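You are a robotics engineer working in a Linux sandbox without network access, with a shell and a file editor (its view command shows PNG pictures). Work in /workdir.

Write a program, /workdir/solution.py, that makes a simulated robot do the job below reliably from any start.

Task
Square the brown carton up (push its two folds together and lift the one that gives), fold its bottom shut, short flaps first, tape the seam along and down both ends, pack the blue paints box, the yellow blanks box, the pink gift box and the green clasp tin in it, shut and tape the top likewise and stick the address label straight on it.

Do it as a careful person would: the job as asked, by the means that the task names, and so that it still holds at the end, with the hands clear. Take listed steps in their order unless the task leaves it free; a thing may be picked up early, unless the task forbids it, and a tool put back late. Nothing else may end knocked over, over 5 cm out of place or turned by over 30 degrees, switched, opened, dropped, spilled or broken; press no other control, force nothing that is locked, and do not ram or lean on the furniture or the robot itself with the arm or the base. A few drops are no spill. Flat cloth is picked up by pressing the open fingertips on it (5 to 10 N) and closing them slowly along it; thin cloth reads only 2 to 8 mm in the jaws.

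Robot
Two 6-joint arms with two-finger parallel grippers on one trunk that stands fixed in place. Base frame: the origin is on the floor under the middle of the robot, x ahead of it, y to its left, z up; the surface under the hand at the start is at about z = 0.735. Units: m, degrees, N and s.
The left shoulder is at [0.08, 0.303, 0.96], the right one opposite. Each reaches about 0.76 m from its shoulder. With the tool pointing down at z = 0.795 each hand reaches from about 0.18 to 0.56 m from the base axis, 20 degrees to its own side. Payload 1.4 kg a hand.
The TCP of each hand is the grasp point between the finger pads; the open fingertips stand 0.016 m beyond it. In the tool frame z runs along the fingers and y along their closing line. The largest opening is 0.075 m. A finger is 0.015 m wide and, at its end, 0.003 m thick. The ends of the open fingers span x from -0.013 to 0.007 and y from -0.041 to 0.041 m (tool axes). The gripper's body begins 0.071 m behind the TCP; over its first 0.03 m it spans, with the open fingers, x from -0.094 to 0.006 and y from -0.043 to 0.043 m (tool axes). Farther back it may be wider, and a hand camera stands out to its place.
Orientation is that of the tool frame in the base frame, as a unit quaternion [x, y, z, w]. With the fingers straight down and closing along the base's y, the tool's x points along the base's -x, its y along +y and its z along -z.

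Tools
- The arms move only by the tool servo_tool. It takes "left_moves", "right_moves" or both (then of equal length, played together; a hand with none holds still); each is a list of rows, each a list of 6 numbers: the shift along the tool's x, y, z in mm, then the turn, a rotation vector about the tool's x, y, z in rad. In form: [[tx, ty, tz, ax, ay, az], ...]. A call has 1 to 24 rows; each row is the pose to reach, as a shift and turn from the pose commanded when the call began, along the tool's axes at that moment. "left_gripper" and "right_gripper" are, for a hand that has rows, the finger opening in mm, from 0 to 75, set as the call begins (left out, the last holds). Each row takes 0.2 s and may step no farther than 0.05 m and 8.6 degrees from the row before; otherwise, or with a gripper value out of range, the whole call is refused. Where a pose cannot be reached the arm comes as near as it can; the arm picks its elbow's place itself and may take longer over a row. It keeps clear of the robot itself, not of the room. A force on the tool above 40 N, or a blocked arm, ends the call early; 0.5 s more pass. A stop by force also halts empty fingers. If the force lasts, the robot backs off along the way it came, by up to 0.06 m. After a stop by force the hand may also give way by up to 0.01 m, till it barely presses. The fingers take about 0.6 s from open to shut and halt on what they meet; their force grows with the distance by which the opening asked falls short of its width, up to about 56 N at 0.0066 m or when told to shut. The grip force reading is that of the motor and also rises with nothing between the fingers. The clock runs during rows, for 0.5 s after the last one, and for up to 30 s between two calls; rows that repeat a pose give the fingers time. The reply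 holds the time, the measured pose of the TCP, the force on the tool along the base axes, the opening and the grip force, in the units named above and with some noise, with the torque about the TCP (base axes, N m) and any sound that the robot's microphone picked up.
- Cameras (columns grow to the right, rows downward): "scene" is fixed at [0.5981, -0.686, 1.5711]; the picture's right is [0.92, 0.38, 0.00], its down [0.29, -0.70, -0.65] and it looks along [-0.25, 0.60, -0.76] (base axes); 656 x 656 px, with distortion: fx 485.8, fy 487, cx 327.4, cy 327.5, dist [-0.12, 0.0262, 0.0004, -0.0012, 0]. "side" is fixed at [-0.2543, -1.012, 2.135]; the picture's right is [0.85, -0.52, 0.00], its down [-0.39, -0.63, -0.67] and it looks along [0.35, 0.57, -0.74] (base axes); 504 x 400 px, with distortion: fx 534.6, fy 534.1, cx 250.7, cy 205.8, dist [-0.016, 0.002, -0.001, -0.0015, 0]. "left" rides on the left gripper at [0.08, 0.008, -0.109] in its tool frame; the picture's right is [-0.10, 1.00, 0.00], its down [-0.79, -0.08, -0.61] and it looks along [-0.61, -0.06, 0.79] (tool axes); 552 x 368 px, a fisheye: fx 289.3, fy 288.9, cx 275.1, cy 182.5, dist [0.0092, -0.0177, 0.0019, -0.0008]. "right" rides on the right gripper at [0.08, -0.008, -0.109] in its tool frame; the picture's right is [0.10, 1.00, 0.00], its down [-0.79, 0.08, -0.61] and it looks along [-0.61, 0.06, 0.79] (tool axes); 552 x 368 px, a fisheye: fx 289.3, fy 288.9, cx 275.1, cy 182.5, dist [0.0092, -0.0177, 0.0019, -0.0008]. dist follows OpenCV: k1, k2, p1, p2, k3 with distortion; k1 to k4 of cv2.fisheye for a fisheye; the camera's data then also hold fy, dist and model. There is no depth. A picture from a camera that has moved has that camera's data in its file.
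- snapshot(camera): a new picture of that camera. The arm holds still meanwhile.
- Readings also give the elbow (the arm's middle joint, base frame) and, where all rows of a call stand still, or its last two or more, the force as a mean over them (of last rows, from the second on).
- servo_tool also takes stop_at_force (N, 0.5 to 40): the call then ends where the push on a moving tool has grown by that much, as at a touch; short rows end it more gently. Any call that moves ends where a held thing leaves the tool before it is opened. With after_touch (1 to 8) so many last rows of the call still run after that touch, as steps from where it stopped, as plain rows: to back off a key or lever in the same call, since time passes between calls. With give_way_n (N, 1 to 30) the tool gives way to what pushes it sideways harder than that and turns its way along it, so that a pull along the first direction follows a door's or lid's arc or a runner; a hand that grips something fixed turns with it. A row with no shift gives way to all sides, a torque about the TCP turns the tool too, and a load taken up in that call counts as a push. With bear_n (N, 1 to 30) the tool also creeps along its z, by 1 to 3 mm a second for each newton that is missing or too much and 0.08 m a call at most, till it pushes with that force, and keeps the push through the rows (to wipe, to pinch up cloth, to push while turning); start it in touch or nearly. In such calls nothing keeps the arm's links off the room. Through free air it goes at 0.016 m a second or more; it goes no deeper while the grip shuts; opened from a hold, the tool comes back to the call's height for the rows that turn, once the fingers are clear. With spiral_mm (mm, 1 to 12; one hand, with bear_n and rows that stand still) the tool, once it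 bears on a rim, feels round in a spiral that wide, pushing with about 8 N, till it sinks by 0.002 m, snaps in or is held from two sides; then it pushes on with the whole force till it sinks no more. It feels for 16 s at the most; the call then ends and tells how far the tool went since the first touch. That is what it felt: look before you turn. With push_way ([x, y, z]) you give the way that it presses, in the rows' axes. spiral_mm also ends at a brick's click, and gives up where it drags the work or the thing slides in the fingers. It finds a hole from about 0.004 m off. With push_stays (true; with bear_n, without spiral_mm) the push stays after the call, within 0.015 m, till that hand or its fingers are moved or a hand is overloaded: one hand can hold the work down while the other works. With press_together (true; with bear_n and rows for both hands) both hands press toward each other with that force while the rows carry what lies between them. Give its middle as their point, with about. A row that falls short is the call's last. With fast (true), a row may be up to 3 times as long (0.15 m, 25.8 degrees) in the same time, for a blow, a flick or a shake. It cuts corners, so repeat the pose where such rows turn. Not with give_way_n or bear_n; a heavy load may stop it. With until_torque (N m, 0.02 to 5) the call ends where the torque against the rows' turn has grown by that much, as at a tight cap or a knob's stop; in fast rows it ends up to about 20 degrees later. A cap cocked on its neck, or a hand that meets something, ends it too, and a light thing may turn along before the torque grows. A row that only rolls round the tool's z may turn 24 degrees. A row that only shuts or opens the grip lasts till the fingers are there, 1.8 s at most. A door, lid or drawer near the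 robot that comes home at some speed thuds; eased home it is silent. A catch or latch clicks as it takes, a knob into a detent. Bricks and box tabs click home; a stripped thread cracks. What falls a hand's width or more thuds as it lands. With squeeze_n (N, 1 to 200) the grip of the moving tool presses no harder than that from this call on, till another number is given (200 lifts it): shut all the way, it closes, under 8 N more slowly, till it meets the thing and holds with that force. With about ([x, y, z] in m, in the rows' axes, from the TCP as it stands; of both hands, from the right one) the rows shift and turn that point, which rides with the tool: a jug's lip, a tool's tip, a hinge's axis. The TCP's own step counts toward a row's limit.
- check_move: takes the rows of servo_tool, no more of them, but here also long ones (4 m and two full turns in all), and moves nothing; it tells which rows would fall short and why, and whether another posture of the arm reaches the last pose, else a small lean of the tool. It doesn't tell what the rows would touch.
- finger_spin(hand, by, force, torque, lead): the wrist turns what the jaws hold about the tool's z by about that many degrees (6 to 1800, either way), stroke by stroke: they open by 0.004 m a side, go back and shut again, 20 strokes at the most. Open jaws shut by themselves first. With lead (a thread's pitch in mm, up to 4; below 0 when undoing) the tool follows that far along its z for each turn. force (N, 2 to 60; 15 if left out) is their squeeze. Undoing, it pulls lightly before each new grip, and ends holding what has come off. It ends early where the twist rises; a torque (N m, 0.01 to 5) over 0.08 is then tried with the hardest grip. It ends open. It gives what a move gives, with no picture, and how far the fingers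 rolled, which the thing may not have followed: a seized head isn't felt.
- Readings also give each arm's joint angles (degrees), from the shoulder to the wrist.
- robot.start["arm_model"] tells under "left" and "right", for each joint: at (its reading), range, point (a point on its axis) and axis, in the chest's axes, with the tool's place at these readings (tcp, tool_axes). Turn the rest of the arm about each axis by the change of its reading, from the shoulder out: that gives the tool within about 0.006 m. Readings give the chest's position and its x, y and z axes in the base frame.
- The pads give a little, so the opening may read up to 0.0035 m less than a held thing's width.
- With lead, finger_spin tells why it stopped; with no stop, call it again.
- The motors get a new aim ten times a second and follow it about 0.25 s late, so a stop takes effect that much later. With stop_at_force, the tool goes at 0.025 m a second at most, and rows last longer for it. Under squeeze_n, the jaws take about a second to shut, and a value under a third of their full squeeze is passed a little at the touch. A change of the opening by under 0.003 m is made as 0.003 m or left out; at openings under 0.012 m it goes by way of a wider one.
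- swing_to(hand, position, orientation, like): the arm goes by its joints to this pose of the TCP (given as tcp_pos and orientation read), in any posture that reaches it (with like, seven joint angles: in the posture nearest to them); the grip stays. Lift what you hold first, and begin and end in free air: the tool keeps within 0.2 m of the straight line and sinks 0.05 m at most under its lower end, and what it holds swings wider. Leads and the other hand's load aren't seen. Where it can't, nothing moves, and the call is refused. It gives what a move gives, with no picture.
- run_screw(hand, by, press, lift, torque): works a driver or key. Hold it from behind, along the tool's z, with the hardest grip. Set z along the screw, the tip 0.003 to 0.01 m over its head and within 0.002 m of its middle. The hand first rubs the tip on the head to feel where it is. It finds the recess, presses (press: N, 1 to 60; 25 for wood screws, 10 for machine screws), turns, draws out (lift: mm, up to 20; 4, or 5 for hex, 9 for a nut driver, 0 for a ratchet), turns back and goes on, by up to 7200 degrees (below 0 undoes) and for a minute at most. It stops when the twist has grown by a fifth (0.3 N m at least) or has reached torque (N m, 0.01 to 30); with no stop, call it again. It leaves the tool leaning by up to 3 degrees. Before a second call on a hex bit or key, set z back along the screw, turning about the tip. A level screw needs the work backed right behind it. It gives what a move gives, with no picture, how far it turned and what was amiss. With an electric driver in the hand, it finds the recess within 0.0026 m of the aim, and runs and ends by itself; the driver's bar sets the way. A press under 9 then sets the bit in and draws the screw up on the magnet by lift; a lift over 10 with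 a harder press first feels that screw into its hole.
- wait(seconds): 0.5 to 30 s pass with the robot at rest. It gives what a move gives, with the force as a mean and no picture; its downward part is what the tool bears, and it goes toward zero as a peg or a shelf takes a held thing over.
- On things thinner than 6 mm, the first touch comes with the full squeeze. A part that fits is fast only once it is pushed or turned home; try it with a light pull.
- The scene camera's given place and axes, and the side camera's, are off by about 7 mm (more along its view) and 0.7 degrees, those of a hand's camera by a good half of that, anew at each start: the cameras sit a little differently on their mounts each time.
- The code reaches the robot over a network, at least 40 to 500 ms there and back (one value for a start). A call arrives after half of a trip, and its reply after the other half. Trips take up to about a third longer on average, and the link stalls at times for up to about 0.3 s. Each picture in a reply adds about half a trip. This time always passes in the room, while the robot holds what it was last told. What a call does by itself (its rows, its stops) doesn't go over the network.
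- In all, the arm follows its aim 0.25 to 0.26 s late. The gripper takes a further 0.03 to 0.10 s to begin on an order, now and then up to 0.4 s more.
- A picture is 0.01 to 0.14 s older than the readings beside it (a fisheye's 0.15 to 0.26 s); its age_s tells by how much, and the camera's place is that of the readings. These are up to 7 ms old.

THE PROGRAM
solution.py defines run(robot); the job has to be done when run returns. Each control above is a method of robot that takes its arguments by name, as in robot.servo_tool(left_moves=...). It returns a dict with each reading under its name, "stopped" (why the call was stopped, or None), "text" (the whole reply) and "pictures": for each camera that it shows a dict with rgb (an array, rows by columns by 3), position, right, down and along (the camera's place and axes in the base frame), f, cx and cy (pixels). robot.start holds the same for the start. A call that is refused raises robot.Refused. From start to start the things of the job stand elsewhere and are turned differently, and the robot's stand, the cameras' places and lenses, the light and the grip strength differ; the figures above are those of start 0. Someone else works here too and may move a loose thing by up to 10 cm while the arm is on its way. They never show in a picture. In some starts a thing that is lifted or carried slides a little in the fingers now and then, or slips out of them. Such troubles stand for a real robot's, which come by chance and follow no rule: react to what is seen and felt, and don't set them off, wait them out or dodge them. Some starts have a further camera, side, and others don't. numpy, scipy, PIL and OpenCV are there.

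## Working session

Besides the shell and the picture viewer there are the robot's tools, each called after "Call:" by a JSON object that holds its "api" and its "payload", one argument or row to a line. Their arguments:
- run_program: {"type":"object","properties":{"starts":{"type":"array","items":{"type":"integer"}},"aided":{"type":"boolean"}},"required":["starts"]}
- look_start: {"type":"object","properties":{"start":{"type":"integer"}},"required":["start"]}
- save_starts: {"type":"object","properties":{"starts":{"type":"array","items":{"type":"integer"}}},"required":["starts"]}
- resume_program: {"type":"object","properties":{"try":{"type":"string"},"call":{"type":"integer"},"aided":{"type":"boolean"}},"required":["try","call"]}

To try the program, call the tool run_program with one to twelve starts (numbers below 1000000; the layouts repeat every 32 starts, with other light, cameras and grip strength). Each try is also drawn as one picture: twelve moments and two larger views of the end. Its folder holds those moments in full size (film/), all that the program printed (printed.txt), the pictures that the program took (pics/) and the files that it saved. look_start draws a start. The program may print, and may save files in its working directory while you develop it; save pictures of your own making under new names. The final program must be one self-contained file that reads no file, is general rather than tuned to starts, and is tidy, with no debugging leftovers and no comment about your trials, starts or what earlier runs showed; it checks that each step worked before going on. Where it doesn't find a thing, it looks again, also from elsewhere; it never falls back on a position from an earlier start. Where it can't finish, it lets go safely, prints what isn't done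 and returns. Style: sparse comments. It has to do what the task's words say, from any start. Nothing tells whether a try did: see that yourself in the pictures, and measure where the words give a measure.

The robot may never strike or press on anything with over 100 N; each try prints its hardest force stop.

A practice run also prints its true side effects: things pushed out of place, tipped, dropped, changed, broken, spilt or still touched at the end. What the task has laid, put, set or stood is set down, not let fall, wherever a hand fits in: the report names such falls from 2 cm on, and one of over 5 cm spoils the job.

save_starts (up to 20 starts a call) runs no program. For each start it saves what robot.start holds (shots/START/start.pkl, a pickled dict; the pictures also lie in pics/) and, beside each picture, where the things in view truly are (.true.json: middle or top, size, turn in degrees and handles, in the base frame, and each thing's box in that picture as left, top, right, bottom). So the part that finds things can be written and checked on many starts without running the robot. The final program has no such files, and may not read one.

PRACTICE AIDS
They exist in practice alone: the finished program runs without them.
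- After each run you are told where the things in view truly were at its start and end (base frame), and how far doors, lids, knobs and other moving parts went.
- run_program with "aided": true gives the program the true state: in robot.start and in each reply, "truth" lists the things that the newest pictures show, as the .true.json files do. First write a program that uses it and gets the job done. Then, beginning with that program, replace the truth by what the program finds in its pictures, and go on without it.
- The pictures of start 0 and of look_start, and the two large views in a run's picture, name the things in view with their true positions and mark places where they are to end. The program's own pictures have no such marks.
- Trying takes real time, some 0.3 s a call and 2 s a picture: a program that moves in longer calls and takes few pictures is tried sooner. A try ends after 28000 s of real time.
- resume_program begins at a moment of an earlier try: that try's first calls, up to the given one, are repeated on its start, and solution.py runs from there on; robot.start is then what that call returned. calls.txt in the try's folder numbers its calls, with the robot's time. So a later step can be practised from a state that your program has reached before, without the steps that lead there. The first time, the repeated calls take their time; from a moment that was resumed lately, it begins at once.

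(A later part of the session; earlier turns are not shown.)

```bash
cd /workdir && cat dev/work.py dev/harness.py
```

```text
from seal import *

FLOOR = 0.0085
# For each turn of the carton about its seam, the height of its middle.
POSTURES = {180: 0.127, -90: 0.077, 90: 0.077, 0: 0.053}
# Where each of the goods enters the carton and where it ends: x, x, y, z, and its tilt away from the wall.
STOWAGE = {'blue': (-0.035, -0.058, 0.037, FLOOR, 15), 'yellow': (-0.04, -0.062, -0.037, FLOOR, -15),
           'pink': (-0.04, -0.06, -0.03, FLOOR + GOODS['yellow'][2], -8), 'green': (0.025, 0.024, 0.028, FLOOR, 6)}
LABEL_PINCH, LABEL_SIDE = 0.046, -0.029
ON_CARTON = frame((0, LABEL_SIDE, TOP), rz(180))
LABEL = Shape([('white', [(*p, 0) for p in oblong(-0.057, 0.057, -0.038, 0.038)])])


def on_end(pivot, yaw, arm, gap):
    """One corner of the shut fingertips against an end wall, so that the carton can swing about it."""
    R = rz(yaw + 90 - 90 * arm.side)
    return tip(pivot + R[:, 0] * (END + 0.003 + gap), R @ rx(-30 * arm.side) @ down(180, 40, -120 * arm.side))


class Job(Sealing):
    """Turning the carton over, packing and labelling it."""

    def see_posture(self):
        """How the carton with its shut bottom is turned about its seam, and its place."""
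        x = np.r_[self.box[:2, 3], heading(self.box[:3, 0]), 0, OPEN]
        self.stand_aside(filling(self.space['carton'])[:, :3], self.arms)
        pics, fits = self.overview(), []
        for roll, high in POSTURES.items():
            shape = carton_shape(lambda x, T=frame(high * UP, rx(roll)): planar(x) @ T, SHUT)
            fit = Fit(pics, shape, seek(pics, shape, x, 0.08, range(-24, 25, 8)), (0.03, 0.03, 10, 0, 4, 4, 4, 4), (9, 6, 4, 3, 2.5))
            fits.append((fit.count * fit.support, roll, fit, shape))
        _, roll, fit, shape = max(fits, key=lambda f: f[0])
        say('postures', [(f[1], round(f[0])) for f in fits]); self.robot.judge_carton(pics, shape, fit)  #dbg
        if fit.support < 0.6:
            raise Failure('the carton is not as it should be')
        self.place_carton(planar(fit.x) @ frame(POSTURES[roll] * UP, rx(roll)), fit.x[4:], SHUT)
        return roll, fit.x[:3]

    def swing(self, pivot, high, low, yaw):
        """Hang the carton between two fingertips at a pivot, let it swing round and set it down on the bench."""
        def clasp(p, yaw, gap=0.0):
            return {arm: on_end(p, yaw, arm, gap) for arm in self.arms}

        def squeeze(yaw, force):
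            return {arm: -arm.side * force * rz(yaw)[:, 0] for arm in self.arms}

        now, spot = heading(self.box[:3, 0]), self.bench[:3, 3]
        self.travel(clasp(pivot, now, 0.022), {arm: 0 for arm in self.arms})
        self.settle(*self.arms)
        self.move(clasp(pivot, now), step=0.006, push=squeeze(now, 1))
        self.bear(squeeze(now, 6))
        self.tell('clasp', *self.arms)  #dbg
        self.space['carton'] = [(frame(spot + 0.09 * UP, rz(yaw)), (0.112, 0.13, 0.09))]
        self.move(clasp(spot + (high - 0.03) * UP, 98), step=0.012, push=squeeze(98, 6))
        self.move(clasp(spot + high * UP, 98), step=0.008)
        self.move(clasp(spot + high * UP, yaw), rows=8, push=squeeze(yaw, 6))
        self.tell('hung', *self.arms)  #dbg
        self.move(clasp(spot + low * UP, yaw), step=0.009)
        self.tell('down', *self.arms)  #dbg
        self.bear(squeeze(yaw, 0))
        self.move(clasp(spot + low * UP, yaw, 0.022))
        self.box = frame(spot, rz(yaw))

    def turn_upright(self):
        for _ in range(6):
            roll, x = self.see_posture()
            if roll == 0:
                return
            if roll == 180:
                self.swing(at(planar(x), (0, 0.05, 0.121)), 0.205, 0.128, 98)
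            else:
                self.swing(at(planar(x), (0, -0.032 * np.sign(roll), 0.075)), 0.14, 0.084, SEAM)
        raise Failure('the carton does not turn over')

    def fetch(self, name):
        """Take one of the goods as it has to be held for packing, moving it first if that cannot be done where it is."""
        for _ in range(4):
            self.check_on(name)
            hold = self.onward_hold(name, self.seen[name])
            if hold is not None:
                return self.take(self.packer(name), name, hold)
            if not self.restage(name, self.turning):
                self.slide(name, self.turning)
        raise Failure(f'the {WORDS[name]} cannot be taken')

    def lies_inside(self, name):
        """Whether the packing hand's camera shows one of the goods in the carton, from where it is or from above."""
        arm = self.packer(name)
        points = at(self.box, grid(np.arange(-0.105, 0.106, 0.005), np.arange(-0.07, 0.071, 0.005)))
        for again in (False, True):
            pic = self.peer(arm, self.box[:3, 3]) if again else self.look(arm.name)
            if pic:
                match, blue = (from_above([pic], tint, points)[0].astype(np.float32) for tint in (name, 'blue'))
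                if name == 'yellow':
                    match *= 1 - cv2.dilate(blue, np.ones((5, 5)))
                say('  inside', name, match.sum())  #dbg
                if match.sum() > 16:
                    return True
        return False

    def stow(self, name):
        arm = self.packer(name)
        if not arm.held:
            if name not in self.space and self.lies_inside(name):
                return
            self.find_again(name)
            self.fetch(name)
        F, (entry, x, y, z, tilt) = up(self.see_carton(loose=4), TABLE - self.box[2, 3]), STOWAGE[name]
        facing = heading(-arm.hold[:3, 0])
        hold = frame(R=rz(90 + 90 * arm.side - facing + wrap(facing, 180) * (name != 'green'))) @ arm.hold

        def pose(x, y, z, share=1.0):
            return F @ frame((x, y, z), rx(tilt * share)) @ hold

        z += 0.025 * abs(np.sin(np.radians(tilt)))
        way = [arm.within(pose(entry, 0, 0.215, 0), 6), arm.within(pose(entry, 0.6 * y, 0.137, 0.6), 4), arm.within(pose(x + 0.002, y, 0.097), 2)]
        self.travel({arm: way[0]})
        self.settle(arm)
        self.move({arm: way[1:]}, step=0.015)
        self.settle(arm)
        self.tell('in', arm)  #dbg
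        self.move({arm: [pose(x + 0.002, y, z + 0.01), pose(x, y, z - 0.002)]}, step=0.011)
        self.tell('set', arm)  #dbg
        if arm.lag[2] > 0.017 or np.hypot(*arm.lag[:2]) > 0.025:
            self.move({arm: way[::-1]}, step=0.02)
            raise Failure(f'the {WORDS[name]} does not go in')
        self.unload(arm)
        self.grip(arm, arm.width + 0.011, rows=3)
        self.move({arm: [pose(x + 0.002, y, z + 0.03), *way[::-1]]}, step=0.02)
        self.tell('out', arm)  #dbg
        if not self.lies_inside(name):
            raise Failure(f'the {WORDS[name]} is not in the carton')

    def pack(self):
        self.attempt(self.set_straight, SEAM)
        for name in STOWAGE:
            self.stand_aside(filling(self.space['carton'])[:, :3], [self.other(self.packer(name))])
            self.attempt(self.stow, name, tries=4)
            self.checkpoint(name)  #dbg

    def return_gun(self):
        if 'gun' in self.home:
            self.attempt(self.move_gun, self.home['gun'], tries=4)

    def peel_label(self):
        """Pinch the label's free end and lift it off the feeder; gives the hold."""
        L = self.L
        self.check_on('label')
        pic = self.peer(L, vec(*self.seen['label'][:2], TABLE + LABEL_HIGH))
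        if pic and not self.note_down('label', self.refit('label', [pic], self.seen['label'], 0.025), 0.5, 0.3):
            self.search('label')
        A, roomy = planar(self.seen['label'], TABLE + LABEL_HIGH), self.roomy(L, 0.026, ('label',))
        holds = [tip((-LABEL_PINCH, 0, 0), down(yaw, lean, -90)) for lean in (65, 72, 57, 50) for yaw in (0, 12, -12, 24, -24)]
        hold = next((h for h in holds if all(roomy(A @ h @ frame((0, 0, -back)), 3, 0.01) for back in (0, 0.05))), holds[0])
        self.travel({L: A @ hold @ frame((0, 0, -0.05))}, {L: 0.026})
        self.move({L: A @ hold @ frame((0, 0, -0.025))}, step=0.015)
        self.settle(L)
        self.move({L: [A @ hold, up(A @ hold, -0.022 * hold[2, 2])]}, step=0.008, rows=2)
        self.grip(L, 0, rows=6)
        self.tell(('label', L.width), L)  #dbg
        self.move({L: up(A @ hold, 0.025)}, step=0.006)
        self.move({L: L.within(up(A @ hold @ frame((0, 0, -0.02)), 0.07))}, step=0.012)
        self.travel({L: up(self.box @ ON_CARTON @ hold, 0.08)})
        white, shown = from_above(self.overview(), 'white', at(A, grid(np.linspace(-0.045, 0.045, 7), np.linspace(-0.028, 0.028, 5))))
        say('  feeder', white.mean(), shown.mean())  #dbg
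        if white.sum() > 0.6 * max(shown.sum(), 8):
            raise Failure('the label is still on the feeder')
        return hold

    def stick_label(self):
        L, R = self.arms
        self.attempt(self.set_straight, SEAM)
        hold = self.attempt(self.peel_label)
        self.checkpoint('peeled')  #dbg
        B = self.box
        A = B @ ON_CARTON

        def dab(x, high=0.0):
            return R.within(B @ tip((x, LABEL_SIDE, TOP + high), down(0, 35)))

        self.settle(L)
        self.move({L: [up(A @ hold, 0.04), up(A @ hold, 0.006)]}, step=0.008)
        self.travel({R: dab(-0.04, 0.04)}, {R: 0.036})
        for x in (-0.04, -0.005):
            self.move({R: [dab(x, 0.015), dab(x)]}, step=0.01, push={R: NONE})
            self.bear({R: -6 * UP})
        self.grip(L, 0.008, rows=3)
        self.move({L: shifted(L.goal, 0.05 * B[:3, 0])}, step=0.008)
        self.move({L: L.within(shifted(L.goal, 0.04 * B[:3, 0] + 0.055 * UP))})
        self.stand_aside(at(B, TOP * UP)[None], [L])
        self.move({R: up(R.goal, 0.012)}, rows=2, push={R: NONE})
        for width, xs in ((0.056, (0.02, 0.046, -0.02, -0.046)), (0.016, (-0.046, -0.015, 0.015, 0.046))):
            self.rub_down([B @ frame((x, LABEL_SIDE, TOP)) for x in xs], width)
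        self.stand_aside(at(B, TOP * UP)[None], [R])
        self.see_label()

    def see_label(self):
        """Make sure that the label lies on the carton, and straight."""
        B = self.see_carton()
        pics, shape = self.overview(), LABEL.posed(lambda x: planar(x, B[2, 3] + TOP))
        x = seek(pics, shape, np.r_[(B @ ON_CARTON)[:2, 3], heading(B[:3, 0])], 0.03, range(-16, 17, 4))
        fit = Fit(pics, shape, x, (0.02, 0.02, 10))
        say('  label', at(inv(B), (*fit.x[:2], 0))[:2], wrap(fit.x[2] - heading(B[:3, 0]), 180), fit.support, fit.count, fit.shown)  #dbg
        if fit.support < 0.5 or abs(wrap(fit.x[2] - heading(B[:3, 0]), 180)) > 8:
            raise Failure('the label is not straight on the carton')

    def stand_bottom_up(self):
        self.attempt(self.drag_flat)
        self.attempt(self.square_up, tries=4)

    def steps(self):
        return (('finding the things', lambda: self.attempt(self.get_bearings)),
                ('making room', self.clear_table),
                ('squaring the carton', self.stand_bottom_up),
                ('shutting and taping the bottom', lambda: self.seal(False)),
                ('turning the carton upright', lambda: self.attempt(self.turn_upright)),
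                ('packing', self.pack),
                ('shutting and taping the top', lambda: self.seal(True)),
                ('putting the tape gun back', self.return_gun),
                ('labelling', self.stick_label))

    def give_up(self):
        """Put down what is held, return the tape gun and draw the hands back, as far as that can be done."""
        def put_back(arm):
            if arm.held in GOODS:
                self.put(arm, self.seen[arm.held])

        def draw_back():
            self.stand_aside(vec(0.45, 0, TABLE)[None], self.arms)

        self.withdraw(self.arms)
        for step, *args in ((put_back, self.L), (put_back, self.R), (self.return_gun,), (draw_back,)):
            with contextlib.suppress(Failure):
                self.attempt(step, *args, tries=1)


def run(robot):
    robot = Spy(robot)  #dbg
    job = Job(robot)
    steps = job.steps()
    for k, (what, step) in enumerate(steps):
        say('#####', what, robot.n)  #dbg
        try:
            step()
        except (Failure, ValueError, robot.Refused) as trouble:
            say('FAILED', what, trouble, traceback.format_exc())  #dbg
            print(f'Stopped because {trouble}. Not done: ' + '; '.join(what for what, _ in steps[k:]) + '.')
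            job.give_up()
            return
        keep(job, what)  #dbg
    print('The carton is packed, sealed and labelled.')
import pickle, os, sys, time, traceback
import numpy as np
np.set_printoptions(precision=3,suppress=True,linewidth=200)
_log=None
def say(*a):
    global _log
    if _log is None: _log=open('log.txt','w')
    print(*a,file=_log,flush=True)
class Spy:
    """Counts calls, logs replies and keeps the newest truth."""
    def __init__(s,robot,n=0):
        s._r=robot; s.peeking=0; s.start=robot.start; s.Refused=robot.Refused; s.n=n; s.truth={}; s.log=[]; s._take(robot.start)
    def _take(s,r):
        for t in r.get('truth') or []: s.truth[t['name']]=dict(t,n=s.n)
    def __getattr__(s,name):
        if name.startswith('__'): raise AttributeError(name)
        f=getattr(s._r,name)
        def g(**k):
            r=f(**k); s.n+=1; s._take(r); s.last=r
            extra=[l for l in r['text'].split('\n') if not l.startswith(('clock','left_','right_','chest','left joints','right joints','stops so far','stopped in row'))]
            if name!='snapshot' and (extra or r.get('stopped')): say('  [%d]'%s.n,name,r.get('stopped'),extra)
            return r
        return g
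    def saw(s,c,pic):
        import cv2
        os.makedirs('snaps',exist_ok=True); p=s.last['pictures'][c]
        pickle.dump(({k:v for k,v in p.items() if k!='rgb'},pic.T,pic.blind.astype(np.float32),pic.cast,s.last.get('truth')),open(f'snaps/{s.n:04d}_{c}.pkl','wb')); cv2.imwrite(f'snaps/{s.n:04d}_{c}.png',p['rgb'][:,:,::-1])
    def judge(s,name,fit):
        import vt
        x=vt.true_x(s.truth,name); d=None if x is None else np.r_[(fit.x-x)[:2]*1000,vt.wrap((fit.x-x)[2],vt.SIGNS[name][3] or 1e-9)].round(1)
        say(s.n,'saw',name,fit.x,'%.2f/%d'%(fit.support,fit.count),'err',d)
    def peek(s):
        if not getattr(s,'peeking',0): return ''
        s.snapshot(camera='scene'); return s.carton()
    def gun(s,arm,B):
        if not getattr(s,'peeking',0): return ''
        import seal as M
        s.snapshot(camera='scene'); t=s.truth.get('red tape gun')
        if not t or t['n']!=s.n or not t.get('handles'): return s.carton()
        G=arm.pose@M.inv(arm.hold); c=M.vec(*t['centre']); d=M.unit(M.vec(*t['handles'][0])-c); m=G[:3,:3]@M.unit(M.vec(-.093,-.018,0))
        T=M.frame(c,M.Rot.from_rotvec(np.cross(m,d)).as_matrix()@G[:3,:3]); a=s.truth.get('brown carton')
        Bt=B
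        if a and a['n']==s.n:
            c=min((M.vec(*a['centre'])+M.rz(a['yaw'])@M.vec(0,k,0) for k in (.075,-.075)),key=lambda c:np.linalg.norm(c-B[:3,3])); h=M.heading(B[:3,0])
            Bt=M.frame(c,M.rz(h+M.wrap(a['yaw']-h,180)))
        X=(M.inv(Bt)@T)[:3,0]
        return 'TRUE %s tilt %.0f'%(((M.at(M.inv(Bt)@T,(.142,-.05,0))-(0,0,.053))*1000).round(0),np.degrees(np.arctan2(-X[2],-X[0])))
    def judge_carton(s,pics,shape,fit):
        import vt,cv2
        os.makedirs('fits',exist_ok=True)
        cv2.imwrite(f'fits/{s.n:04d}.jpg',np.hstack([vt.crop(vt.show(pic,shape,fit.x),pic,shape.corners(fit.x).reshape(-1,3).mean(0),130) for pic in pics]))
        each=[vt.Fit([pic],shape,fit.x,[1e-6]+[0]*(len(fit.x)-1),(2.5,)) for pic in pics]
        say(s.n,'carton',fit.x[:2],fit.x[2:].round(0),*['%.2f/%d/%.1f'%(f.support,f.count,f.shown) for f in each],'|',s.carton())
    def __getstate__(s): return {}
    def __setstate__(s,d): pass
    def carton(s):
        o=[]
        for k,t in s.truth.items():
            if 'carton' in k and t['n']>=s.n-2:
                k=k.replace('brown carton','').strip()
                if 'now' in t: abs(t['now'])>2.5 and o.append(''.join(w[0] for w in k.split())+('k' if k.startswith('back') else '')+'=%g'%t['now'])
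                elif not k: o.append('C%s y%g t%g'%(t['centre'],t['yaw'],t['tilt']))
                else: pass
        return ' '.join(sorted(o))
def keep(g,tag=''):
    os.makedirs('ck',exist_ok=True); pickle.dump(g,open(f'ck/{g.robot.n}.pkl','wb')); say(f'== checkpoint {g.robot.n} {tag}')
def again(robot,run,n):
    g=pickle.load(open(f'/workdir/runs/{run}/ck/{n}.pkl','rb')); g.robot=Spy(robot,n)
    import rig
    if not hasattr(g,'home'): g.home={'gun':g.gun_home}; g.spot=g.park
    for a in g.arms: a.span=a.span or a.width
    if not hasattr(g,'fixed'): g.fixed,g.askew,g.watching={'scene':g.scene},{'scene':g.askew},['scene']
    if type(robot).__name__=='Dry': robot.adopt(g,run,n)
    return g
def guarded(f):
    def run(robot):
        t=time.time(); trace()
        try: f(robot)
        except Exception: say(traceback.format_exc()); print('EXC',traceback.format_exc()[-600 if type(robot).__name__=='Dry' else -90:])
        say('real time',round(time.time()-t))
    return run

def trace():
    import rig
    plain=rig.Rig.send; f=open('trace.txt','w')
    def send(g,orders,jaws=None,**k):
        n=g.robot.n; aims={a:a.aim.copy() for a in orders}; plain(g,orders,jaws,**k); ok=1
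        who=[x.name for x in traceback.extract_stack()[-6:-1] if x.name not in('run','<module>','<genexpr>','<lambda>')]
        for a in orders: print(n+1,g.robot.n,'/'.join(who[-3:]),a.name[0],len(orders[a]),'ok' if ok else 'STOP','q',aims[a].round(0),'dq',(a.link(a.motor,a.way)-aims[a]).round(1),'push',a.push.round(1),'P',a.pressing.round(1),'F',a.force,'w',a.width,file=f,flush=True)
        return ok
    rig.Rig.send=send
```

```bash
cd /workdir && cat dev/hands.py
```

```text
from eyes import *

GRIP_WIDTH = {'gun': 0.022, **{tint: size[1] for tint, size in GOODS.items()}}
HEIGHT = {'gun': 0.043, **{tint: size[2] for tint, size in GOODS.items()}}
BY_HANDLE = [tip((-0.114, -0.0274, 0.007 + lean / 9000), down(0, lean)) for lean in (0, 15, 28)]
FOR_TAPING = frame((-0.089, -0.0274, 0.023), down(180))
ROLLER = vec(0.105, -0.0594, 0.029)
PACKING_LEANS, ANY_LEANS = {'blue': 30, 'yellow': 30, 'pink': 30, 'green': 10}, (10, 0, 20, 30, -12, 38, -25)


def holds(name, leans):
    """Tool poses in the frame of a thing."""
    if name == 'gun':
        return BY_HANDLE + [tip((-0.092, -0.0274, 0.009), down(180, lean)) for lean in (0, -20, 20)]
    turns = range(0, 360, 20 if name == 'green' else 180)
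    return [tip((0, 0, 0.009 + abs(lean) / 7000), down(yaw, lean)) for lean in leans for yaw in turns]


def alike(a, b):
    return np.hypot(*(a - b)[:2]) < 0.02 and abs(wrap(a[2] - b[2])) < 8


class Hands(Eyes):
    """Picking things up and putting them down."""

    def attempt(self, step, *args, tries=3, arms=None):
        for left in reversed(range(tries)):
            try:
                return step(*args)
            except (Failure, ValueError, self.robot.Refused) as trouble:
                say('!!', step.__name__, args[:1], trouble); say(traceback.format_exc()[-500:])  #dbg
                self.withdraw(arms or self.arms)
                if not left:
                    raise Failure(str(trouble))

    def withdraw(self, arms):
        """Stop pushing, let go of what is only pinched and draw the hands back a little."""
        for arm in arms:
            if arm.held and arm.width < arm.span - 0.012:
                self.unload(arm)
            arm.contact = arm.contact if arm.held else TIP
            try:
                self.move({arm: arm.goal}, push={arm: NONE}, rows=3, jaws=None if arm.held else {arm: max(arm.width + 0.012, 0.03)})
                if self.space.ruler()(arm.balls()) < 0.03:
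                    self.move({arm: arm.within(up(arm.goal if arm.held else arm.goal @ frame((0, 0, -0.04)), 0.03))}, step=0.015)
            except (Failure, self.robot.Refused):
                pass

    def load(self, arm, name, hold):
        arm.held, arm.hold, arm.span = name, hold, arm.width
        arm.cargo = placed(inv(hold), filling([(frame(middle), half) for middle, half in BULK[name]]))
        arm.weight, heavy, contact = (4.6, (-0.017, -0.014, 0.029), ROLLER) if name == 'gun' else (0.8, (0, 0, 0.017), NONE)
        arm.heavy, arm.contact = at(inv(hold), heavy), at(inv(hold), contact)

    def unload(self, arm):
        arm.held, arm.weight, arm.cargo, arm.contact = None, 0.0, Arm.cargo, TIP

    def graspable(self, arm, name):
        """A test of whether the hand can come down to a tool pose on this thing."""
        roomy = self.roomy(arm, GRIP_WIDTH[name] + 0.022, (name, 'flat'))
        return lambda T: roomy(T, 3, 0.004) and roomy(arm.within(up(T, 0.08)), 1, 0.015) and arm.room(up(T, 0.035)) > -1

    def find_again(self, name):
        """Look for a thing that has slipped from the fingers, and lay it flat if it has tumbled."""
        for _ in range(4):
            if name in self.space or self.packer(name).held == name:
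                return
            self.stand_aside(TABLE_TOP, [arm for arm in self.arms if not arm.held and not arm.push.any()])
            lie = self.search(name, lies=LIES[name])
            if lie is not FLAT:
                del self.space[name]
                self.lay_flat(name, lie)
        raise Failure(f'the {WORDS[name]} does not lie flat')

    def righting(self, name, lie):
        """A grasp and hold for a thing that has tumbled, and a spot and pose that turn it as far back as the table lets the hand go."""
        arm, G, (middle, half) = self.packer(name), planar(self.seen[name]) @ lie, BULK[name][0]
        roomy, rest, p = self.roomy(arm, 0.06), bulk_of(name, self.seen[name], lie)[1:], at(G, middle)
        p[2] = max(TABLE + 0.025, p[2] + (np.abs(G[2, :3]) @ half - (0.016 if name == 'green' else 0.004)) * (name in GOODS))

        def usable(T, room, gap):
            return roomy(T, room, gap) and roomy(T @ frame((0, 0, -0.06)), 0, gap) and arm.room(arm.within(up(T, 0.07))) > 0

        # A thing that is taken a little askew turns square to the jaws as they shut.
        grasps = [(T @ frame(R=rx(askew)), inv(G) @ T) for askew in (0, 15, -15, 30, -30) for lean in (*ANY_LEANS, 50) for way in (90, -90)
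                  for axis in range(3) if half[axis] < 0.028 and abs(G[2, axis]) < 0.2 for T in [frame(p, down(heading(G[:3, axis]) + way, lean))]]
        grasps = [(T, hold) for T, hold in grasps if usable(T, 1, 0.002) and (not rest or clearance(rest, placed(T, hand_balls(0.03))) > 0)]
        test, fingers = self.graspable(arm, name), hand_balls(0.045 if name == 'gun' else 0.055)
        spots = [spot for spot in self.free_spots(name, np.arange(0, 360, 30), self.turning)[:500]
                 if any(test(planar(spot) @ hold) for hold in holds(name, (10, 30)))]
        for tilt, (T, hold) in itertools.product((0, 20, 32, 43, 90), grasps[:10]):
            for axis, over in itertools.product(((1, 0, 0), (-1, 0, 0), (0, 1, 0), (0, -1, 0)), (0, 180)[:1 + (name in GOODS)]):
                S = frame((*middle[:2], 0)) @ resting(name, turn(axis, tilt) @ rx(over)) @ hold
                for spot in spots if (placed(S, fingers) @ (0, 0, 1, -1)).min() > 0.004 else ():
                    if usable(planar(spot) @ S, 6, 0.01):
                        say('lay flat', name, tilt, arm.angles(T), spot, arm.angles(planar(spot) @ S))  #dbg
                        return T, hold, spot, planar(spot) @ S
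        raise Failure(f'the {WORDS[name]} cannot be taken as it lies')

    def lay_flat(self, name, lie):
        arm, (T, hold, self.spot, S) = self.packer(name), self.righting(name, lie)
        self.space[name] = bulk_of(name, self.seen[name], lie)
        try:
            self.travel({arm: T @ frame((0, 0, -0.06))}, {arm: 0.06 if name == 'gun' else 0.072})
        finally:
            del self.space[name]
        self.settle(arm)
        self.move({arm: T}, step=0.012)
        if self.grip(arm, 0, 200 if name == 'gun' else 30, rows=5) < 0.015:
            raise Failure(f'the {WORDS[name]} is not held well')
        self.load(arm, name, hold)
        self.move({arm: arm.within(up(T, 0.07))}, step=0.02)
        self.lower_to(arm, S)
        self.grip(arm, arm.width + 0.018, rows=4)
        self.move({arm: arm.goal @ frame((0, 0, -0.06))}, step=0.012)
        self.seen[name] = self.spot

    def take(self, arm, name, hold):
        self.find_again(name)
        x, width = self.seen[name], GRIP_WIDTH[name]
        self.travel({arm: arm.within(up(planar(x) @ hold, 0.08))}, {arm: width + 0.024})
        self.settle(arm)
        found = self.note_down(name, self.refit(name, [self.look(arm.name)], x, 0.025), 0.5, 0.3)
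        if not found:
            self.stand_aside(vec(*x[:2], TABLE)[None], [arm])
            self.search(name)
        T = planar(self.seen[name]) @ hold
        if not found or not self.roomy(arm, width + 0.02, (name, 'flat'))(T, -1, -0.004):
            raise Failure(f'the {WORDS[name]} is not where it was')
        self.move({arm: arm.within(up(T, 0.052), 0)}, step=0.015)
        self.settle(arm)
        self.move({arm: arm.within(up(T, HEIGHT[name] - 0.022), -1)}, step=0.012)
        if arm.lag[2] > 0.009:
            raise Failure(f'a fingertip came down on the {WORDS[name]}')
        self.move({arm: T}, step=0.012)
        self.grip(arm, 0, 200 if name == 'gun' else 30, rows=4)
        say(self.robot.n, 'took', name, arm.width, arm.lag)  #dbg
        if not -0.009 < arm.width - width < 0.003:
            raise Failure(f'the {WORDS[name]} is not held well')
        self.load(arm, name, inv(planar(self.seen[name])) @ arm.pose)
        self.home.setdefault(name, self.seen[name])
        del self.space[name]
        self.move({arm: [up(T, 0.02), arm.within(up(T, 0.075))]}, step=0.02)

    def lower_to(self, arm, T):
        """Bring what a hand holds down until the table bears it."""
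        self.travel({arm: arm.within(up(T, 0.07))})
        self.move({arm: up(T, 0.02)}, step=0.02)
        self.settle(arm)
        for height in (0.008, 0.002, -0.004, -0.009, -0.014):
            self.move({arm: up(T, height)})
            if arm.pose[2, 3] - arm.goal[2, 3] > 0.004:
                break
        self.unload(arm)
        self.move({arm: up(arm.goal, arm.pose[2, 3] - arm.goal[2, 3])})

    def put(self, arm, x):
        name, T = arm.held, planar(x) @ arm.hold
        self.lower_to(arm, T)
        self.grip(arm, GRIP_WIDTH[name] + 0.024, rows=3)
        self.seen[name], self.space[name] = vec(*x), bulk_of(name, x)
        self.move({arm: [arm.within(up(T, 0.035), 0), arm.within(up(T, 0.08))]})
        self.note_down(name, self.refit(name, [self.look(arm.name)], x, 0.025), 0.5, 0.3)

    def on_table(self, name, x):
        """Whether all of a thing would be on the table there."""
        P = filling(bulk_of(name, x))
        return P[:, 0].min() > self.near + 0.03 and P[:, 1].min() > self.right + 0.03

    def packer(self, name):
        return self.R if name in ('green', 'gun') else self.L

    def onward_hold(self, name, x, test=None):
        """The hold by which one of the goods goes from there into the carton, or the tape gun to where it is bound."""
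        arm = self.packer(name)
        if name == 'gun':
            roomy = self.roomy(arm, 0.042, (name, 'flat'))
            return next((hold for hold in [self.by_handle, *holds(name, ())] if all(roomy(planar(p) @ hold, 0, -0.002) for p in (x, self.bound))), None)
        test = test or self.graspable(arm, name)
        for off in (0, -5, 5):
            usable = [hold for hold in holds(name, [PACKING_LEANS[name] + off]) if test(planar(x) @ hold)]
            if usable:
                return max(usable, key=lambda hold: arm.room(planar(x) @ hold))
        return None

    def free_spots(self, name, turns, reserved):
        """Places for a thing with these turns from the way that its arm faces, the nearest and roomiest first."""
        arm, x, others, spots = self.packer(name), self.seen[name], self.space.boxes((name,)), []
        period = 360 if max(turns) > 90 else 180
        for p in grid(np.arange(self.near + 0.05, 0.66, 0.03), arm.side * np.arange(0.1, 0.66, 0.03)).reshape(-1, 3):
            facing = heading(p - (0.06, 0.3 * arm.side, 0))
            for yaw in x[2] + wrap(facing + turns - x[2], period) if name != 'green' or period > 180 else x[2:]:
                spot = vec(p[0], p[1], yaw)
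                gap = min(clearance(others, filling(bulk_of(name, spot))), clearance(bulk_of(name, spot), reserved) + 0.015)
                if gap > 0.022 and self.on_table(name, spot):
                    away = np.hypot(*(spot - x)[:2]) + abs(wrap(yaw - facing, 180)) / 600 if period < 360 else np.hypot(*(p[:2] - (0.42, 0.35 * arm.side)))
                    spots.append((away - 4 * min(gap, 0.05), spot))
        return [spot for _, spot in sorted(spots, key=lambda s: s[0])]

    def staging(self, name, reserved):
        """A hold and a place to which a thing can be moved so that it is out of the way and easy to take onward."""
        test, best = self.graspable(self.packer(name), name), (None, None)
        usable = [hold for hold in holds(name, ANY_LEANS) if test(planar(self.seen[name]) @ hold)]
        turns, count = (np.arange(0, 360, 30), 400) if name == 'gun' else (vec(0, 30, -30, 60, -60), 60)
        for spot in self.free_spots(name, turns, reserved)[:count] if usable else ():
            hold = next((hold for hold in usable if test(planar(spot) @ hold)), None)
            if hold is not None and self.onward_hold(name, spot, test) is not None:
                return hold, spot
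            if hold is not None and best[0] is None:
                best = hold, spot
        return best

    def slide(self, name, reserved):
        """Slide one of the goods that cannot be grasped where it stands under a fingertip to where it can."""
        arm, x = self.packer(name), self.seen[name]
        roomy, test, others = self.roomy(arm, 0, (name,)), self.graspable(arm, name), self.space.boxes((name,))
        inward, options = unit(vec(0.06 - x[0], 0.3 * arm.side - x[1], 0)), []
        for aside, far in itertools.product((0, 25, -25, 55, -55, 90, -90), (0.05, 0.09)):
            shift = rz(aside) @ inward * far
            gap = min(clearance(others, filling(bulk_of(name, x + s * shift))) for s in (0.5, 1))
            gain = min(gap, 0.015) * 3000 + 30 * any(test(planar(x + shift) @ hold) for hold in holds(name, ANY_LEANS))
            for lean, roll, inset in itertools.product((20, 35, 50, 65, 75), (0, 90, -90), (0, 0.012)):
                T = tip(vec(x[0], x[1], TABLE + GOODS[name][2]) + inset * inward, down(heading(-inward), lean, roll))
                if self.on_table(name, x + shift) and all(roomy(shifted(T, d), 0, 0.004) for d in (NONE, shift)):
                    options.append((gain + min(arm.room(T), 6) * 5 - lean / 4 + 100 * shift @ inward - 500 * inset, T, shift))
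        if not options:
            raise Failure(f'the {WORDS[name]} is out of reach')
        _, T, shift = max(options, key=lambda option: option[0])
        say('slide', name, shift, arm.angles(T))  #dbg
        self.travel({arm: arm.within(shifted(T, 0.03 * inward + 0.05 * UP), 1)}, {arm: 0})
        self.move({arm: [arm.within(up(T, 0.02), -1), T]}, step=0.012)
        self.bear({arm: -3.5 * UP})
        self.move({arm: shifted(T, shift)}, step=0.012, push={arm: unit(shift) - 3.5 * UP})
        self.bear({arm: NONE})
        self.move({arm: arm.within(up(arm.goal, 0.05))})
        self.seen[name], self.space[name] = x + shift, bulk_of(name, x + shift)
        self.stand_aside(vec(*x[:2], TABLE)[None], [arm])
        self.search(name)

    def restage(self, name, reserved):
        arm = self.packer(name)
        self.find_again(name)
        hold, spot = (arm.hold, self.spot) if arm.held else self.staging(name, reserved)
        if hold is None:
            return False
        self.spot = spot
        if not arm.held:
            self.take(arm, name, hold)
        self.put(arm, spot)
        return True
```

```bash
cd /workdir && cat dev/eyes.py; cat tools/lg.sh; ls runs | tail -8
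```

```text
from things import *
import itertools
from scipy.optimize import least_squares
from harness import say, traceback, keep, Spy  #dbg

CAMERA_SPREAD = vec(7, 7, 12, 0.7, 0.7, 0.7)
TRUNK = np.array([(x, y, 0.92, 0.075) for x in (-0.04, 0.05) for y in np.linspace(-0.36, 0.36, 13)]
                 + [(0, 0, z, 0.05) for z in np.arange(1, 1.7, 0.05)])
TABLE_TOP = grid(np.linspace(0.25, 0.7, 10), np.linspace(-0.5, 0.5, 21), TABLE).reshape(-1, 3)
# For each thing: the tint, height and size of the patch to look for, and by how many degrees it can be turned unnoticed.
SIGNS = {tint: (tint, size[2] / 2, 0.018, 0 if size[0] == size[1] else 180) for tint, size in GOODS.items()}
SIGNS.update(flat=('card', 0.01, 0.08, 360), gun=('red', 0.054, 0.025, 360), label=('white', LABEL_HIGH, 0.025, 360))
WORDS = {'flat': 'carton', 'gun': 'tape gun', 'label': 'address label', 'blue': 'blue paints box', 'yellow': 'yellow blanks box',
         'pink': 'pink gift box', 'green': 'green clasp tin'}


def loose(x):
    return frame((x[0], x[1], TABLE + x[3]), rz(x[2]) @ rx(x[4]) @ ry(x[5]))


def loose_numbers(T):
    yaw, a, b = Rot.from_matrix(T[:3, :3]).as_euler('ZXY', degrees=True)
    return vec(T[0, 3], T[1, 3], yaw, T[2, 3] - TABLE, a, b)


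def from_above(pics, tint, points):
    """The mean match of a tint at each of these points, and whether any picture shows it."""
    flat = points.reshape(-1, 3)
    shown = np.array([pic.shows(flat) for pic in pics])
    match = sum(sample(pic.tint(tint), pic.pixel(flat)) * s for pic, s in zip(pics, shown)) / shown.sum(0).clip(1)
    return match.reshape(points.shape[:2]), shown.any(0).reshape(points.shape[:2])


class Eyes(Rig):
    """The rig with its cameras, and where they last saw each thing as x, y and yaw."""

    def __init__(self, robot):
        super().__init__(robot)
        pictures = robot.start['pictures']
        self.fixed = {name: View(pictures[name]).T for name in ('scene', 'side') if name in pictures}
        self.askew, self.watching = {name: np.zeros(6) for name in self.fixed}, ['scene']
        self.mounts = {arm: inv(arm.read) @ View(pictures[arm.name]).T for arm in self.arms}
        self.casts, self.seen, self.home = {}, {}, {}
        self.near, self.right, self.left = 0.2, -0.7, 0.7

    def bulk(self, arm, q):
        joints = forward(arm.side, q)[1]
        return np.vstack([arm.shape()(q), np.c_[np.linspace(joints[0], joints[2], 8), np.full(8, 0.04)]]) + (0, 0, 0, 0.012)

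    def look(self, name):
        data = self.call('snapshot', camera=name)['pictures'][name]
        own = next((arm for arm in self.arms if arm.name == name), None)
        blind = [self.bulk(arm, arm.link(arm.motor, arm.way)) for arm in self.arms if arm is not own] + [TRUNK]
        if own:
            blind.append(placed(own.pose, np.vstack([hand_balls(own.width)[:30], own.cargo])) + (0, 0, 0, 0.002))
            T = own.pose @ self.mounts[own] @ twist(own.error[19:] * MM_DEG)
        else:
            T = self.fixed[name] @ twist(self.askew[name] * MM_DEG)
        pic = Picture(data, T, np.vstack(blind), self.casts.get(name))
        self.casts[name] = pic.cast
        self.robot.saw(name, pic)  #dbg
        return pic

    def overview(self):
        """A picture from each of the fixed cameras that are known to agree."""
        return [self.look(name) for name in self.watching]

    def stand_aside(self, points, arms):
        """Draw these arms back to where they hide least of the points from the fixed cameras."""
        goals = {}
        for arm in arms:
            def cost(q):
                balls = self.bulk(arm, q)
                hidden = sum(behind(T[:3, 3], points, balls).mean() * share for T, share in zip(self.fixed.values(), (1, 0.4)))
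                return hidden + 3e-4 * abs(q[0] - arm.aim[0]) + 10 * (self.space.ruler()(balls[:-8]) < 0.01)

            q = min((vec(arm.side * h, -12, 101, 78, 0, 0) for h in (0, 30, 60, 90, 110)), key=cost)
            if np.abs(q - arm.aim).max() > 5:
                goals[arm] = arm.stand(arm.error) @ forward(arm.side, q)[0]
        if goals:
            self.travel(goals)

    def roomy(self, arm, width=None, without=()):
        """A test of whether a pose is in reach by so many degrees and free by so many metres."""
        ruler, balls, other = self.space.ruler(without, TABLE - 1), arm.shape(width), self.other(arm).balls()

        def test(T, room, gap):
            if arm.room(T) < room:
                return False
            spheres = balls(arm.angles(T))
            return min(ruler(spheres), arm_gap(spheres, other)) > gap and (spheres[:, 2] - spheres[:, 3]).min() > TABLE
        return test

    def find(self, name, pics, lie=FLAT):
        """Search all the table for a thing."""
        tint, high, size, period = SIGNS[name]
        if lie is not FLAT:
            high, period = at(lie, BULK[name][0][0])[2], period or 180
        points = grid(np.arange(self.near, self.near + 0.6, 0.01), np.arange(self.right, self.left, 0.01), TABLE + high)

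        def blurred(tint, by):
            return cv2.GaussianBlur(from_above(pics, tint, points)[0], (0, 0), by * size / 0.01)

        score = blurred(tint, 1) * blurred('dark', 2) if name == 'label' else blurred(tint, 1) - blurred(tint, 2)
        peaks = np.nonzero((score == cv2.dilate(score, np.ones((7, 7)))) & (score > 0.3 * score.max()) & (score > 0.01))
        shape, fits = SHAPES[name].posed(lambda x: planar(x) @ lie), []
        for p in points[peaks][np.argsort(-score[peaks])[:3]]:
            for first in (0, 180)[:1 + (period > 180)]:
                x = seek(pics, shape, vec(p[0], p[1], first), 0.025 + size / 2, range(-90, 90, 12) if period else (0,))
                fits += [self.refit(name, pics, x + (0, 0, flip), 0.012, lie) for flip in (0, 180)[:1 + (name == 'flat')]]
        return max(fits, key=lambda fit: fit.count * fit.support, default=None)

    def refit(self, name, pics, x, shift, lie=FLAT):
        shape, turns = SHAPES[name].posed(lambda x: planar(x) @ lie), SIGNS[name][3] > 0 or lie is not FLAT
        fit = Fit(pics, shape, seek(pics, shape, x, shift, (-8, -4, 0, 4, 8) if turns else (0,)), (0.02, 0.02, 10 * turns))
        fit.lie = lie
        return fit

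    def viewpoints(self, arm, target, count):
        """Poses as unlike each other as may be from which a hand's camera sees the target."""
        chance, roomy, poses = np.random.default_rng(1), self.roomy(arm), []
        for _ in range(1500):
            R = rz(chance.uniform(-130, 130)) @ ry(chance.uniform(-60, 15)) @ rx(chance.uniform(-35, 35)) @ DOWN
            eye = target - R @ unit((-0.4, 0, 0.92)) * chance.uniform(0.24, 0.34)
            T = frame(eye - R @ self.mounts[arm][:3, 3], R)
            if eye[2] - target[2] > 0.19 and roomy(T, 8, 0.025):
                poses.append(T)
        angles = np.array([arm.angles(T) for T in poses]) * (1, 1, 1, 1, 1, 0.5)
        chosen = [int(np.argmin(np.abs(angles - angles.mean(0)).sum(1)))] if poses else []
        while 0 < len(chosen) < min(count, len(poses)):
            chosen.append(int(cdist(angles, angles[chosen]).min(1).argmax()))
        return [poses[i] for i in chosen]

    def sighting(self, name, arm=None):
        """Where a camera makes the flat carton appear, with the whitening for that."""
        pic, shape = self.look(name), SHAPES['flat'].posed(loose)
        x = seek([pic], shape, np.r_[self.seen['flat'], 0, 0, 0], 0.06, range(-9, 10, 3))
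        x = x if arm else seek([pic], shape, x, 0.025, (-3, 0, 3))
        fit = Fit([pic], shape, x, (0.03, 0.03, 5, 0.02, 4, 4), (14, 9, 6, 4, 3, 2.5) if arm else (6, 4, 3, 2.5))
        say('  sighting', name, fit.x, round(fit.support, 2), fit.count)  #dbg
        if fit.support < 0.55 or fit.count < (50 if arm else 30):
            return []
        floor = vec(1e-3, 1e-3, 0.25, 1e-3, 0.3, 0.3) * (1 if arm else 0.5)
        white = np.linalg.inv(np.linalg.cholesky(np.linalg.inv(fit.sureness + 1e-6 * np.eye(6)) + np.diag(floor ** 2)))
        return [(name, pic.T, (arm.motor, arm.way) if arm else None, fit.x, white)]

    def adjust(self, sightings):
        """Settle the errors of arms and cameras so that all sightings agree on the flat carton."""
        arms, cameras = {arm.name: arm for arm in self.arms}, len(self.fixed)
        means, spreads = np.r_[ERROR_MEAN, ERROR_MEAN, np.zeros(6 * cameras)], np.r_[ERROR_SPREAD, ERROR_SPREAD, np.tile(CAMERA_SPREAD, cameras)]

        def errors(z):
            return dict(zip([*arms, *self.fixed], np.split(means + z[3:] * spreads, np.cumsum([len(ERROR_MEAN)] * 2 + [6]))))

        def misses(z):
            e, carton, out = errors(z), planar(z[:3]), [z[3:]]
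            for name, assumed, joints, x, white in sightings:
                if joints:
                    T = arms[name].hand(*joints, e[name]) @ self.mounts[arms[name]] @ twist(e[name][19:] * MM_DEG)
                else:
                    T = self.fixed[name] @ twist(e[name] * MM_DEG)
                d = loose_numbers(assumed @ inv(T) @ carton) - x
                d = white @ np.r_[d[:2], wrap(d[2]), d[3:]]
                out.append(d / (1 + d @ d / 30) ** 0.25)
            return np.concatenate(out)

        z = least_squares(misses, np.r_[self.seen['flat'], np.zeros(len(spreads))], x_scale='jac', max_nfev=12).x
        say('  adjusted', z[:3], 'misses', np.linalg.norm(misses(z)[len(spreads):].reshape(-1, 6), axis=1).round(1), 'prior', (z[3:] ** 2).sum().round())  #dbg
        self.seen['flat'], self.space['flat'] = z[:3], bulk_of('flat', z[:3])
        self.askew, self.watching = errors(z), [sighting[0] for sighting in sightings if sighting[0] in self.fixed]
        for arm in self.arms:
            arm.error = self.askew.pop(arm.name)
            arm.aim = arm.link(arm.motor, arm.way)

    def measure_table(self, pics):
        """Find the table's edges, and fence off the wall at its left end."""
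        xs, ys = np.arange(0.1, 0.95, 0.005), np.arange(-0.8, 0.8, 0.005)
        table, shown = from_above(pics, 'table', grid(xs, ys, TABLE))

        def extent(values, axis):
            bare = (table.sum(axis) > 0.3 * shown.sum(axis)) & (shown.sum(axis) > 12)
            return values[cv2.morphologyEx(bare.astype(np.uint8), cv2.MORPH_OPEN, np.ones((5, 1))).ravel() > 0][[0, -1]]

        self.near, (self.right, self.left) = extent(xs, 1)[0], extent(ys, 0)
        if self.near < 0.17:
            # The floor has the table's colour, but not its brightness.
            points = grid(xs[12:64], ys[60:-60], TABLE)
            greys = [np.log(sample(pic.grey, pic.pixel(points))) for pic in pics]
            self.near = xs[13 + sum(np.abs(grey[3:] - grey[:-3]).clip(0, 0.15).sum(1) for grey in greys).argmax()]
        self.space['wall'] = [(frame((0.5, self.left + 0.1, 1)), (1, 0.1, 1))]

    def fence_board(self, pic):
        """Fence off the board at the back of the table, whose foot lies just before its lowest row of drawings."""
        points = grid(np.arange(self.near + 0.3, 0.95, 0.005), np.arange(-0.4, 0.4, 0.005), TABLE)
        prints = points[from_above([pic], 'card', points)[0] > 0.3]
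        known, rays = stacked([box for name, x in self.seen.items() for box in bulk_of(name, x)]), pic.T[:3, 3] - prints
        for high in (0, 0.03, 0.06):
            free = box_gaps(prints + rays * high / rays[:, 2:], *known) > 0.018
            prints, rays = prints[free], rays[free]
        prints = prints[(cdist(prints, prints) < 0.012).sum(1) > 9]
        board, half = frame((self.near + 0.42, 0, TABLE)), 0.4
        if len(prints) > 60:
            first = prints[np.argsort(prints[:, 0])[:len(prints) // 2]].mean(0)
            R = max((rz(a) for a in range(-16, 17, 2)), key=lambda R: ((prints - first) @ R)[:, 0].min())
            depth, across, _ = (prints @ R).T
            row = across[depth < depth.min() + 0.04]
            board, half = frame(R @ (depth.min() - 0.025, (row.min() + row.max()) / 2, TABLE), R), max(0.23, 0.42 - np.ptp(row) / 2 - 0.03)
        self.space['board'] = [(board @ frame(R=ry(15)) @ frame((0.1, 0, 0.15)), (0.1, half, 0.17))]

    def note_down(self, name, fit, least=0.6, shown=0.55):
        """Keep what was seen of a thing if enough of its outline bears it out."""
        if fit is None or fit.support < least or fit.count < 25 or fit.shown < shown:
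            say('  not', name, fit and (fit.x, round(fit.support, 2), fit.count, round(fit.shown, 2)))  #dbg
            return False
        self.seen[name], self.space[name] = vec(*fit.x[:2], wrap(fit.x[2])), bulk_of(name, fit.x, fit.lie)
        self.robot.judge(name, fit)  #dbg
        return True

    def peer(self, arm, target):
        """A picture from the hand's camera, taken from as nearly above the target as the arm can get."""
        roomy, best = self.roomy(arm), (-np.inf, None)
        facing = heading(target - (0.06, 0.3 * arm.side, 0))
        for yaw, pitch, off, far in itertools.product((0, -30, 30), (-15, 0, 15, 30), (15, 28, 42), (0.27, 0.34)):
            R = down(facing + yaw, pitch)
            T = frame(target - R @ (ry(-off)[:, 2] * far + self.mounts[arm][:3, 3]), R)
            if roomy(T, 5, 0.03):
                best = max(best, (-abs(pitch + off) - abs(yaw) / 4 - 100 * far + min(off, 28), T), key=lambda b: b[0])
        if best[1] is None:
            return None
        self.travel({arm: best[1]})
        self.settle(arm, tolerance=1)
        return self.look(arm.name)

    def glances(self, pics, hints):
        """Pictures of the fixed cameras, together and singly, then also of the hands' from the hinted places and all round."""
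        yield pics
        yield from ([pic] for pic in pics if len(pics) > 1)
        for x, y in hints[::-1] + [(self.near + x, y) for y in (0.35, 0.1, -0.15, -0.4) for x in (0.1, 0.3)]:
            arm = self.L if y > 0 else self.R
            pic = None if arm.held or arm.push.any() else self.peer(arm, vec(x, y, TABLE))
            if pic:
                yield [pic]
                self.stand_aside(vec(x, y, TABLE)[None], [arm])
                yield self.overview()

    def search(self, name, pics=None, lies=(FLAT,)):
        """Find a thing wherever it is, and tell in which of these ways it lies."""
        hints = [self.seen[name][:2]] if name in self.seen else []
        for group in self.glances(pics or self.overview(), hints):
            fits = [fit for fit in (self.find(name, group, lie) for lie in lies) if fit]
            fit = max(fits, key=lambda fit: fit.count * fit.support ** 2 * (1 + 0.15 * (fit.lie is FLAT)), default=None)
            len(lies) > 1 and say('  lies', *['%.2f/%d' % (f.support, f.count) for f in fits])  #dbg
            if self.note_down(name, fit, 0.7 if name in GOODS and not group[0].fisheye else 0.58):
                return fit.lie
            if fit and fit.count > 5 and all(np.hypot(*(fit.x[:2] - hint)) > 0.05 for hint in hints):
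                hints.append(fit.x[:2])
        raise Failure(f'the {WORDS[name]} cannot be found')

    def get_bearings(self):
        """Learn the errors of arms and cameras from views of the flat carton, then find everything."""
        self.space['unknown'] = [(frame((0.6, 0, TABLE)), (0.42, 1, 0.095)), (frame((0.75, 0, 1)), (0.13, 0.4, 0.1))]
        self.space['wall'] = [(frame((0.5, 0.6, 1)), (1, 0.1, 1))]
        self.stand_aside(TABLE_TOP, self.arms)
        fits = {name: self.find('flat', [self.look(name)]) for name in self.fixed}
        self.watching = [max(fits, key=lambda name: fits[name].support * fits[name].shown + 0.2 * (name == 'scene') if fits[name] else 0)]
        self.search('flat')
        sightings = [sighting for name in self.fixed for sighting in self.sighting(name)]
        for arm in self.arms:
            for T in self.viewpoints(arm, vec(*self.seen['flat'][:2], TABLE), 9):
                self.travel({arm: T})
                self.settle(arm, tolerance=1)
                sightings += self.sighting(arm.name, arm)
            self.stand_aside(TABLE_TOP, [arm])
        before = self.seen['flat']
        self.search('flat')
        if np.abs((self.seen['flat'] - before) / (0.005, 0.005, 1.5)).max() > 1:
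            raise Failure('the carton was moved')
        if any(sum(s[0] in names for s in sightings) < least for names, least in ((self.fixed, 1), (['left'], 3), (['right'], 3))):
            raise Failure('the cameras do not see the carton')
        self.adjust(sightings)
        pics = self.overview()
        self.measure_table(pics)
        for name in ('label', 'gun', *GOODS):
            self.search(name, pics)
        self.fence_board(pics[0])
        del self.space['unknown']
#!/bin/bash
# lg.sh RUN [from-pattern] [width]
f=$(ls -d /workdir/runs/${1}*/ | head -1)log.txt
sed -n "/${2:-.}/,\$p" $f | grep -v "^  File\|^    \|^$\|^Traceback\|^rig.Fail\|^During" | sed -E 's/ (bwk|lw|rw|lbf|rbf)=[0-9.]+//g; s/np.float64//g; s/  +/ /g; s/\. / /g; s/\.\]/]/g; s/\[ /[/g; s/ t90//' | awk '/out of reach/{if(++k>2)next} !/out of reach/{k=0} {print}' | cut -c1-${3:-190} | head -${4:-90}
072_start102
072_start104
072_start105
072_start99
075_start102
075_start201
075_start210
075_start225
```

```bash
cd /workdir && tools/lg.sh 075_start210 'putting the tape' 220 60 | cut -c1-220 | head -70; ls runs/075_start210/ck runs/075_start210/snaps | tail -45 | tr '\n' ' '
```

```text
##### putting the tape gun back 779
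784 saw gun [0.549 -0.562 -93.254] 0.79/103 err [-2 -5.1 -0.3]
790 took gun 0.0218 [-0.002 0 -0.003]
802 saw gun [0.626 -0.348 6.684] 0.86/120 err [1.1 -5.4 -0.3]
== checkpoint 802 putting the tape gun back
##### labelling 802
804 carton [0.425 0.002] [113 1 90 90 85 86] 0.92/102/1.0 1.00/17/0.2 | C[0.354, -0.024, 0.787] y114 btfk=90.3 ftf=90.1 ltf=91.9 rtf=90
809 saw label [0.711 0.225 1.623] 0.88/177 err [1.6 -1.6 -0.4]
814 ('label', 0.0) l lag [-2 1 -2] P [2 -0 -1] 
 feeder 0.9751146657126291 1.0
!! peel_label () the label is still on the feeder
826 saw label [0.713 0.223 1.494] 0.85/160 err [4 -3.5 -0.5]
832 ('label', 0.0) l lag [-1 0 3] P [4 -1 -2] 
 feeder 0.9642048954963685 1.0
!! peel_label () the label is still on the feeder
844 saw label [0.713 0.223 1.414] 0.84/166 err [3.8 -3.7 -0.6]
849 ('label', 0.0) l lag [-2 0 0] P [5 -1 -2] 
 feeder 0.9646857346807207 1.0
!! peel_label () the label is still on the feeder
FAILED labelling the label is still on the feeder Traceback (most recent call last):
real time 1509
0764_scene.png 0765_side.pkl 0765_side.png 0766_scene.pkl 0766_scene.png 0767_side.pkl 0767_side.png 0784_right.pkl 0784_right.png 0802_right.pkl 0802_right.png 0803_scene.pkl 0803_scene.png 0804_side.pkl 0804_side.png 0805_scene.pkl 0805_scene.png 0806_side.pkl 0806_side.png 0809_left.pkl 0809_left.png 0818_scene.pkl 0818_scene.png 0819_side.pkl 0819_side.png 0822_scene.pkl 0822_scene.png 0823_side.pkl 0823_side.png 0826_left.pkl 0826_left.png 0836_scene.pkl 0836_scene.png 0837_side.pkl 0837_side.png 0840_scene.pkl 0840_scene.png 0841_side.pkl 0841_side.png 0844_left.pkl 0844_left.png 0853_scene.pkl 0853_scene.png 0854_side.pkl 0854_side.png 
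```

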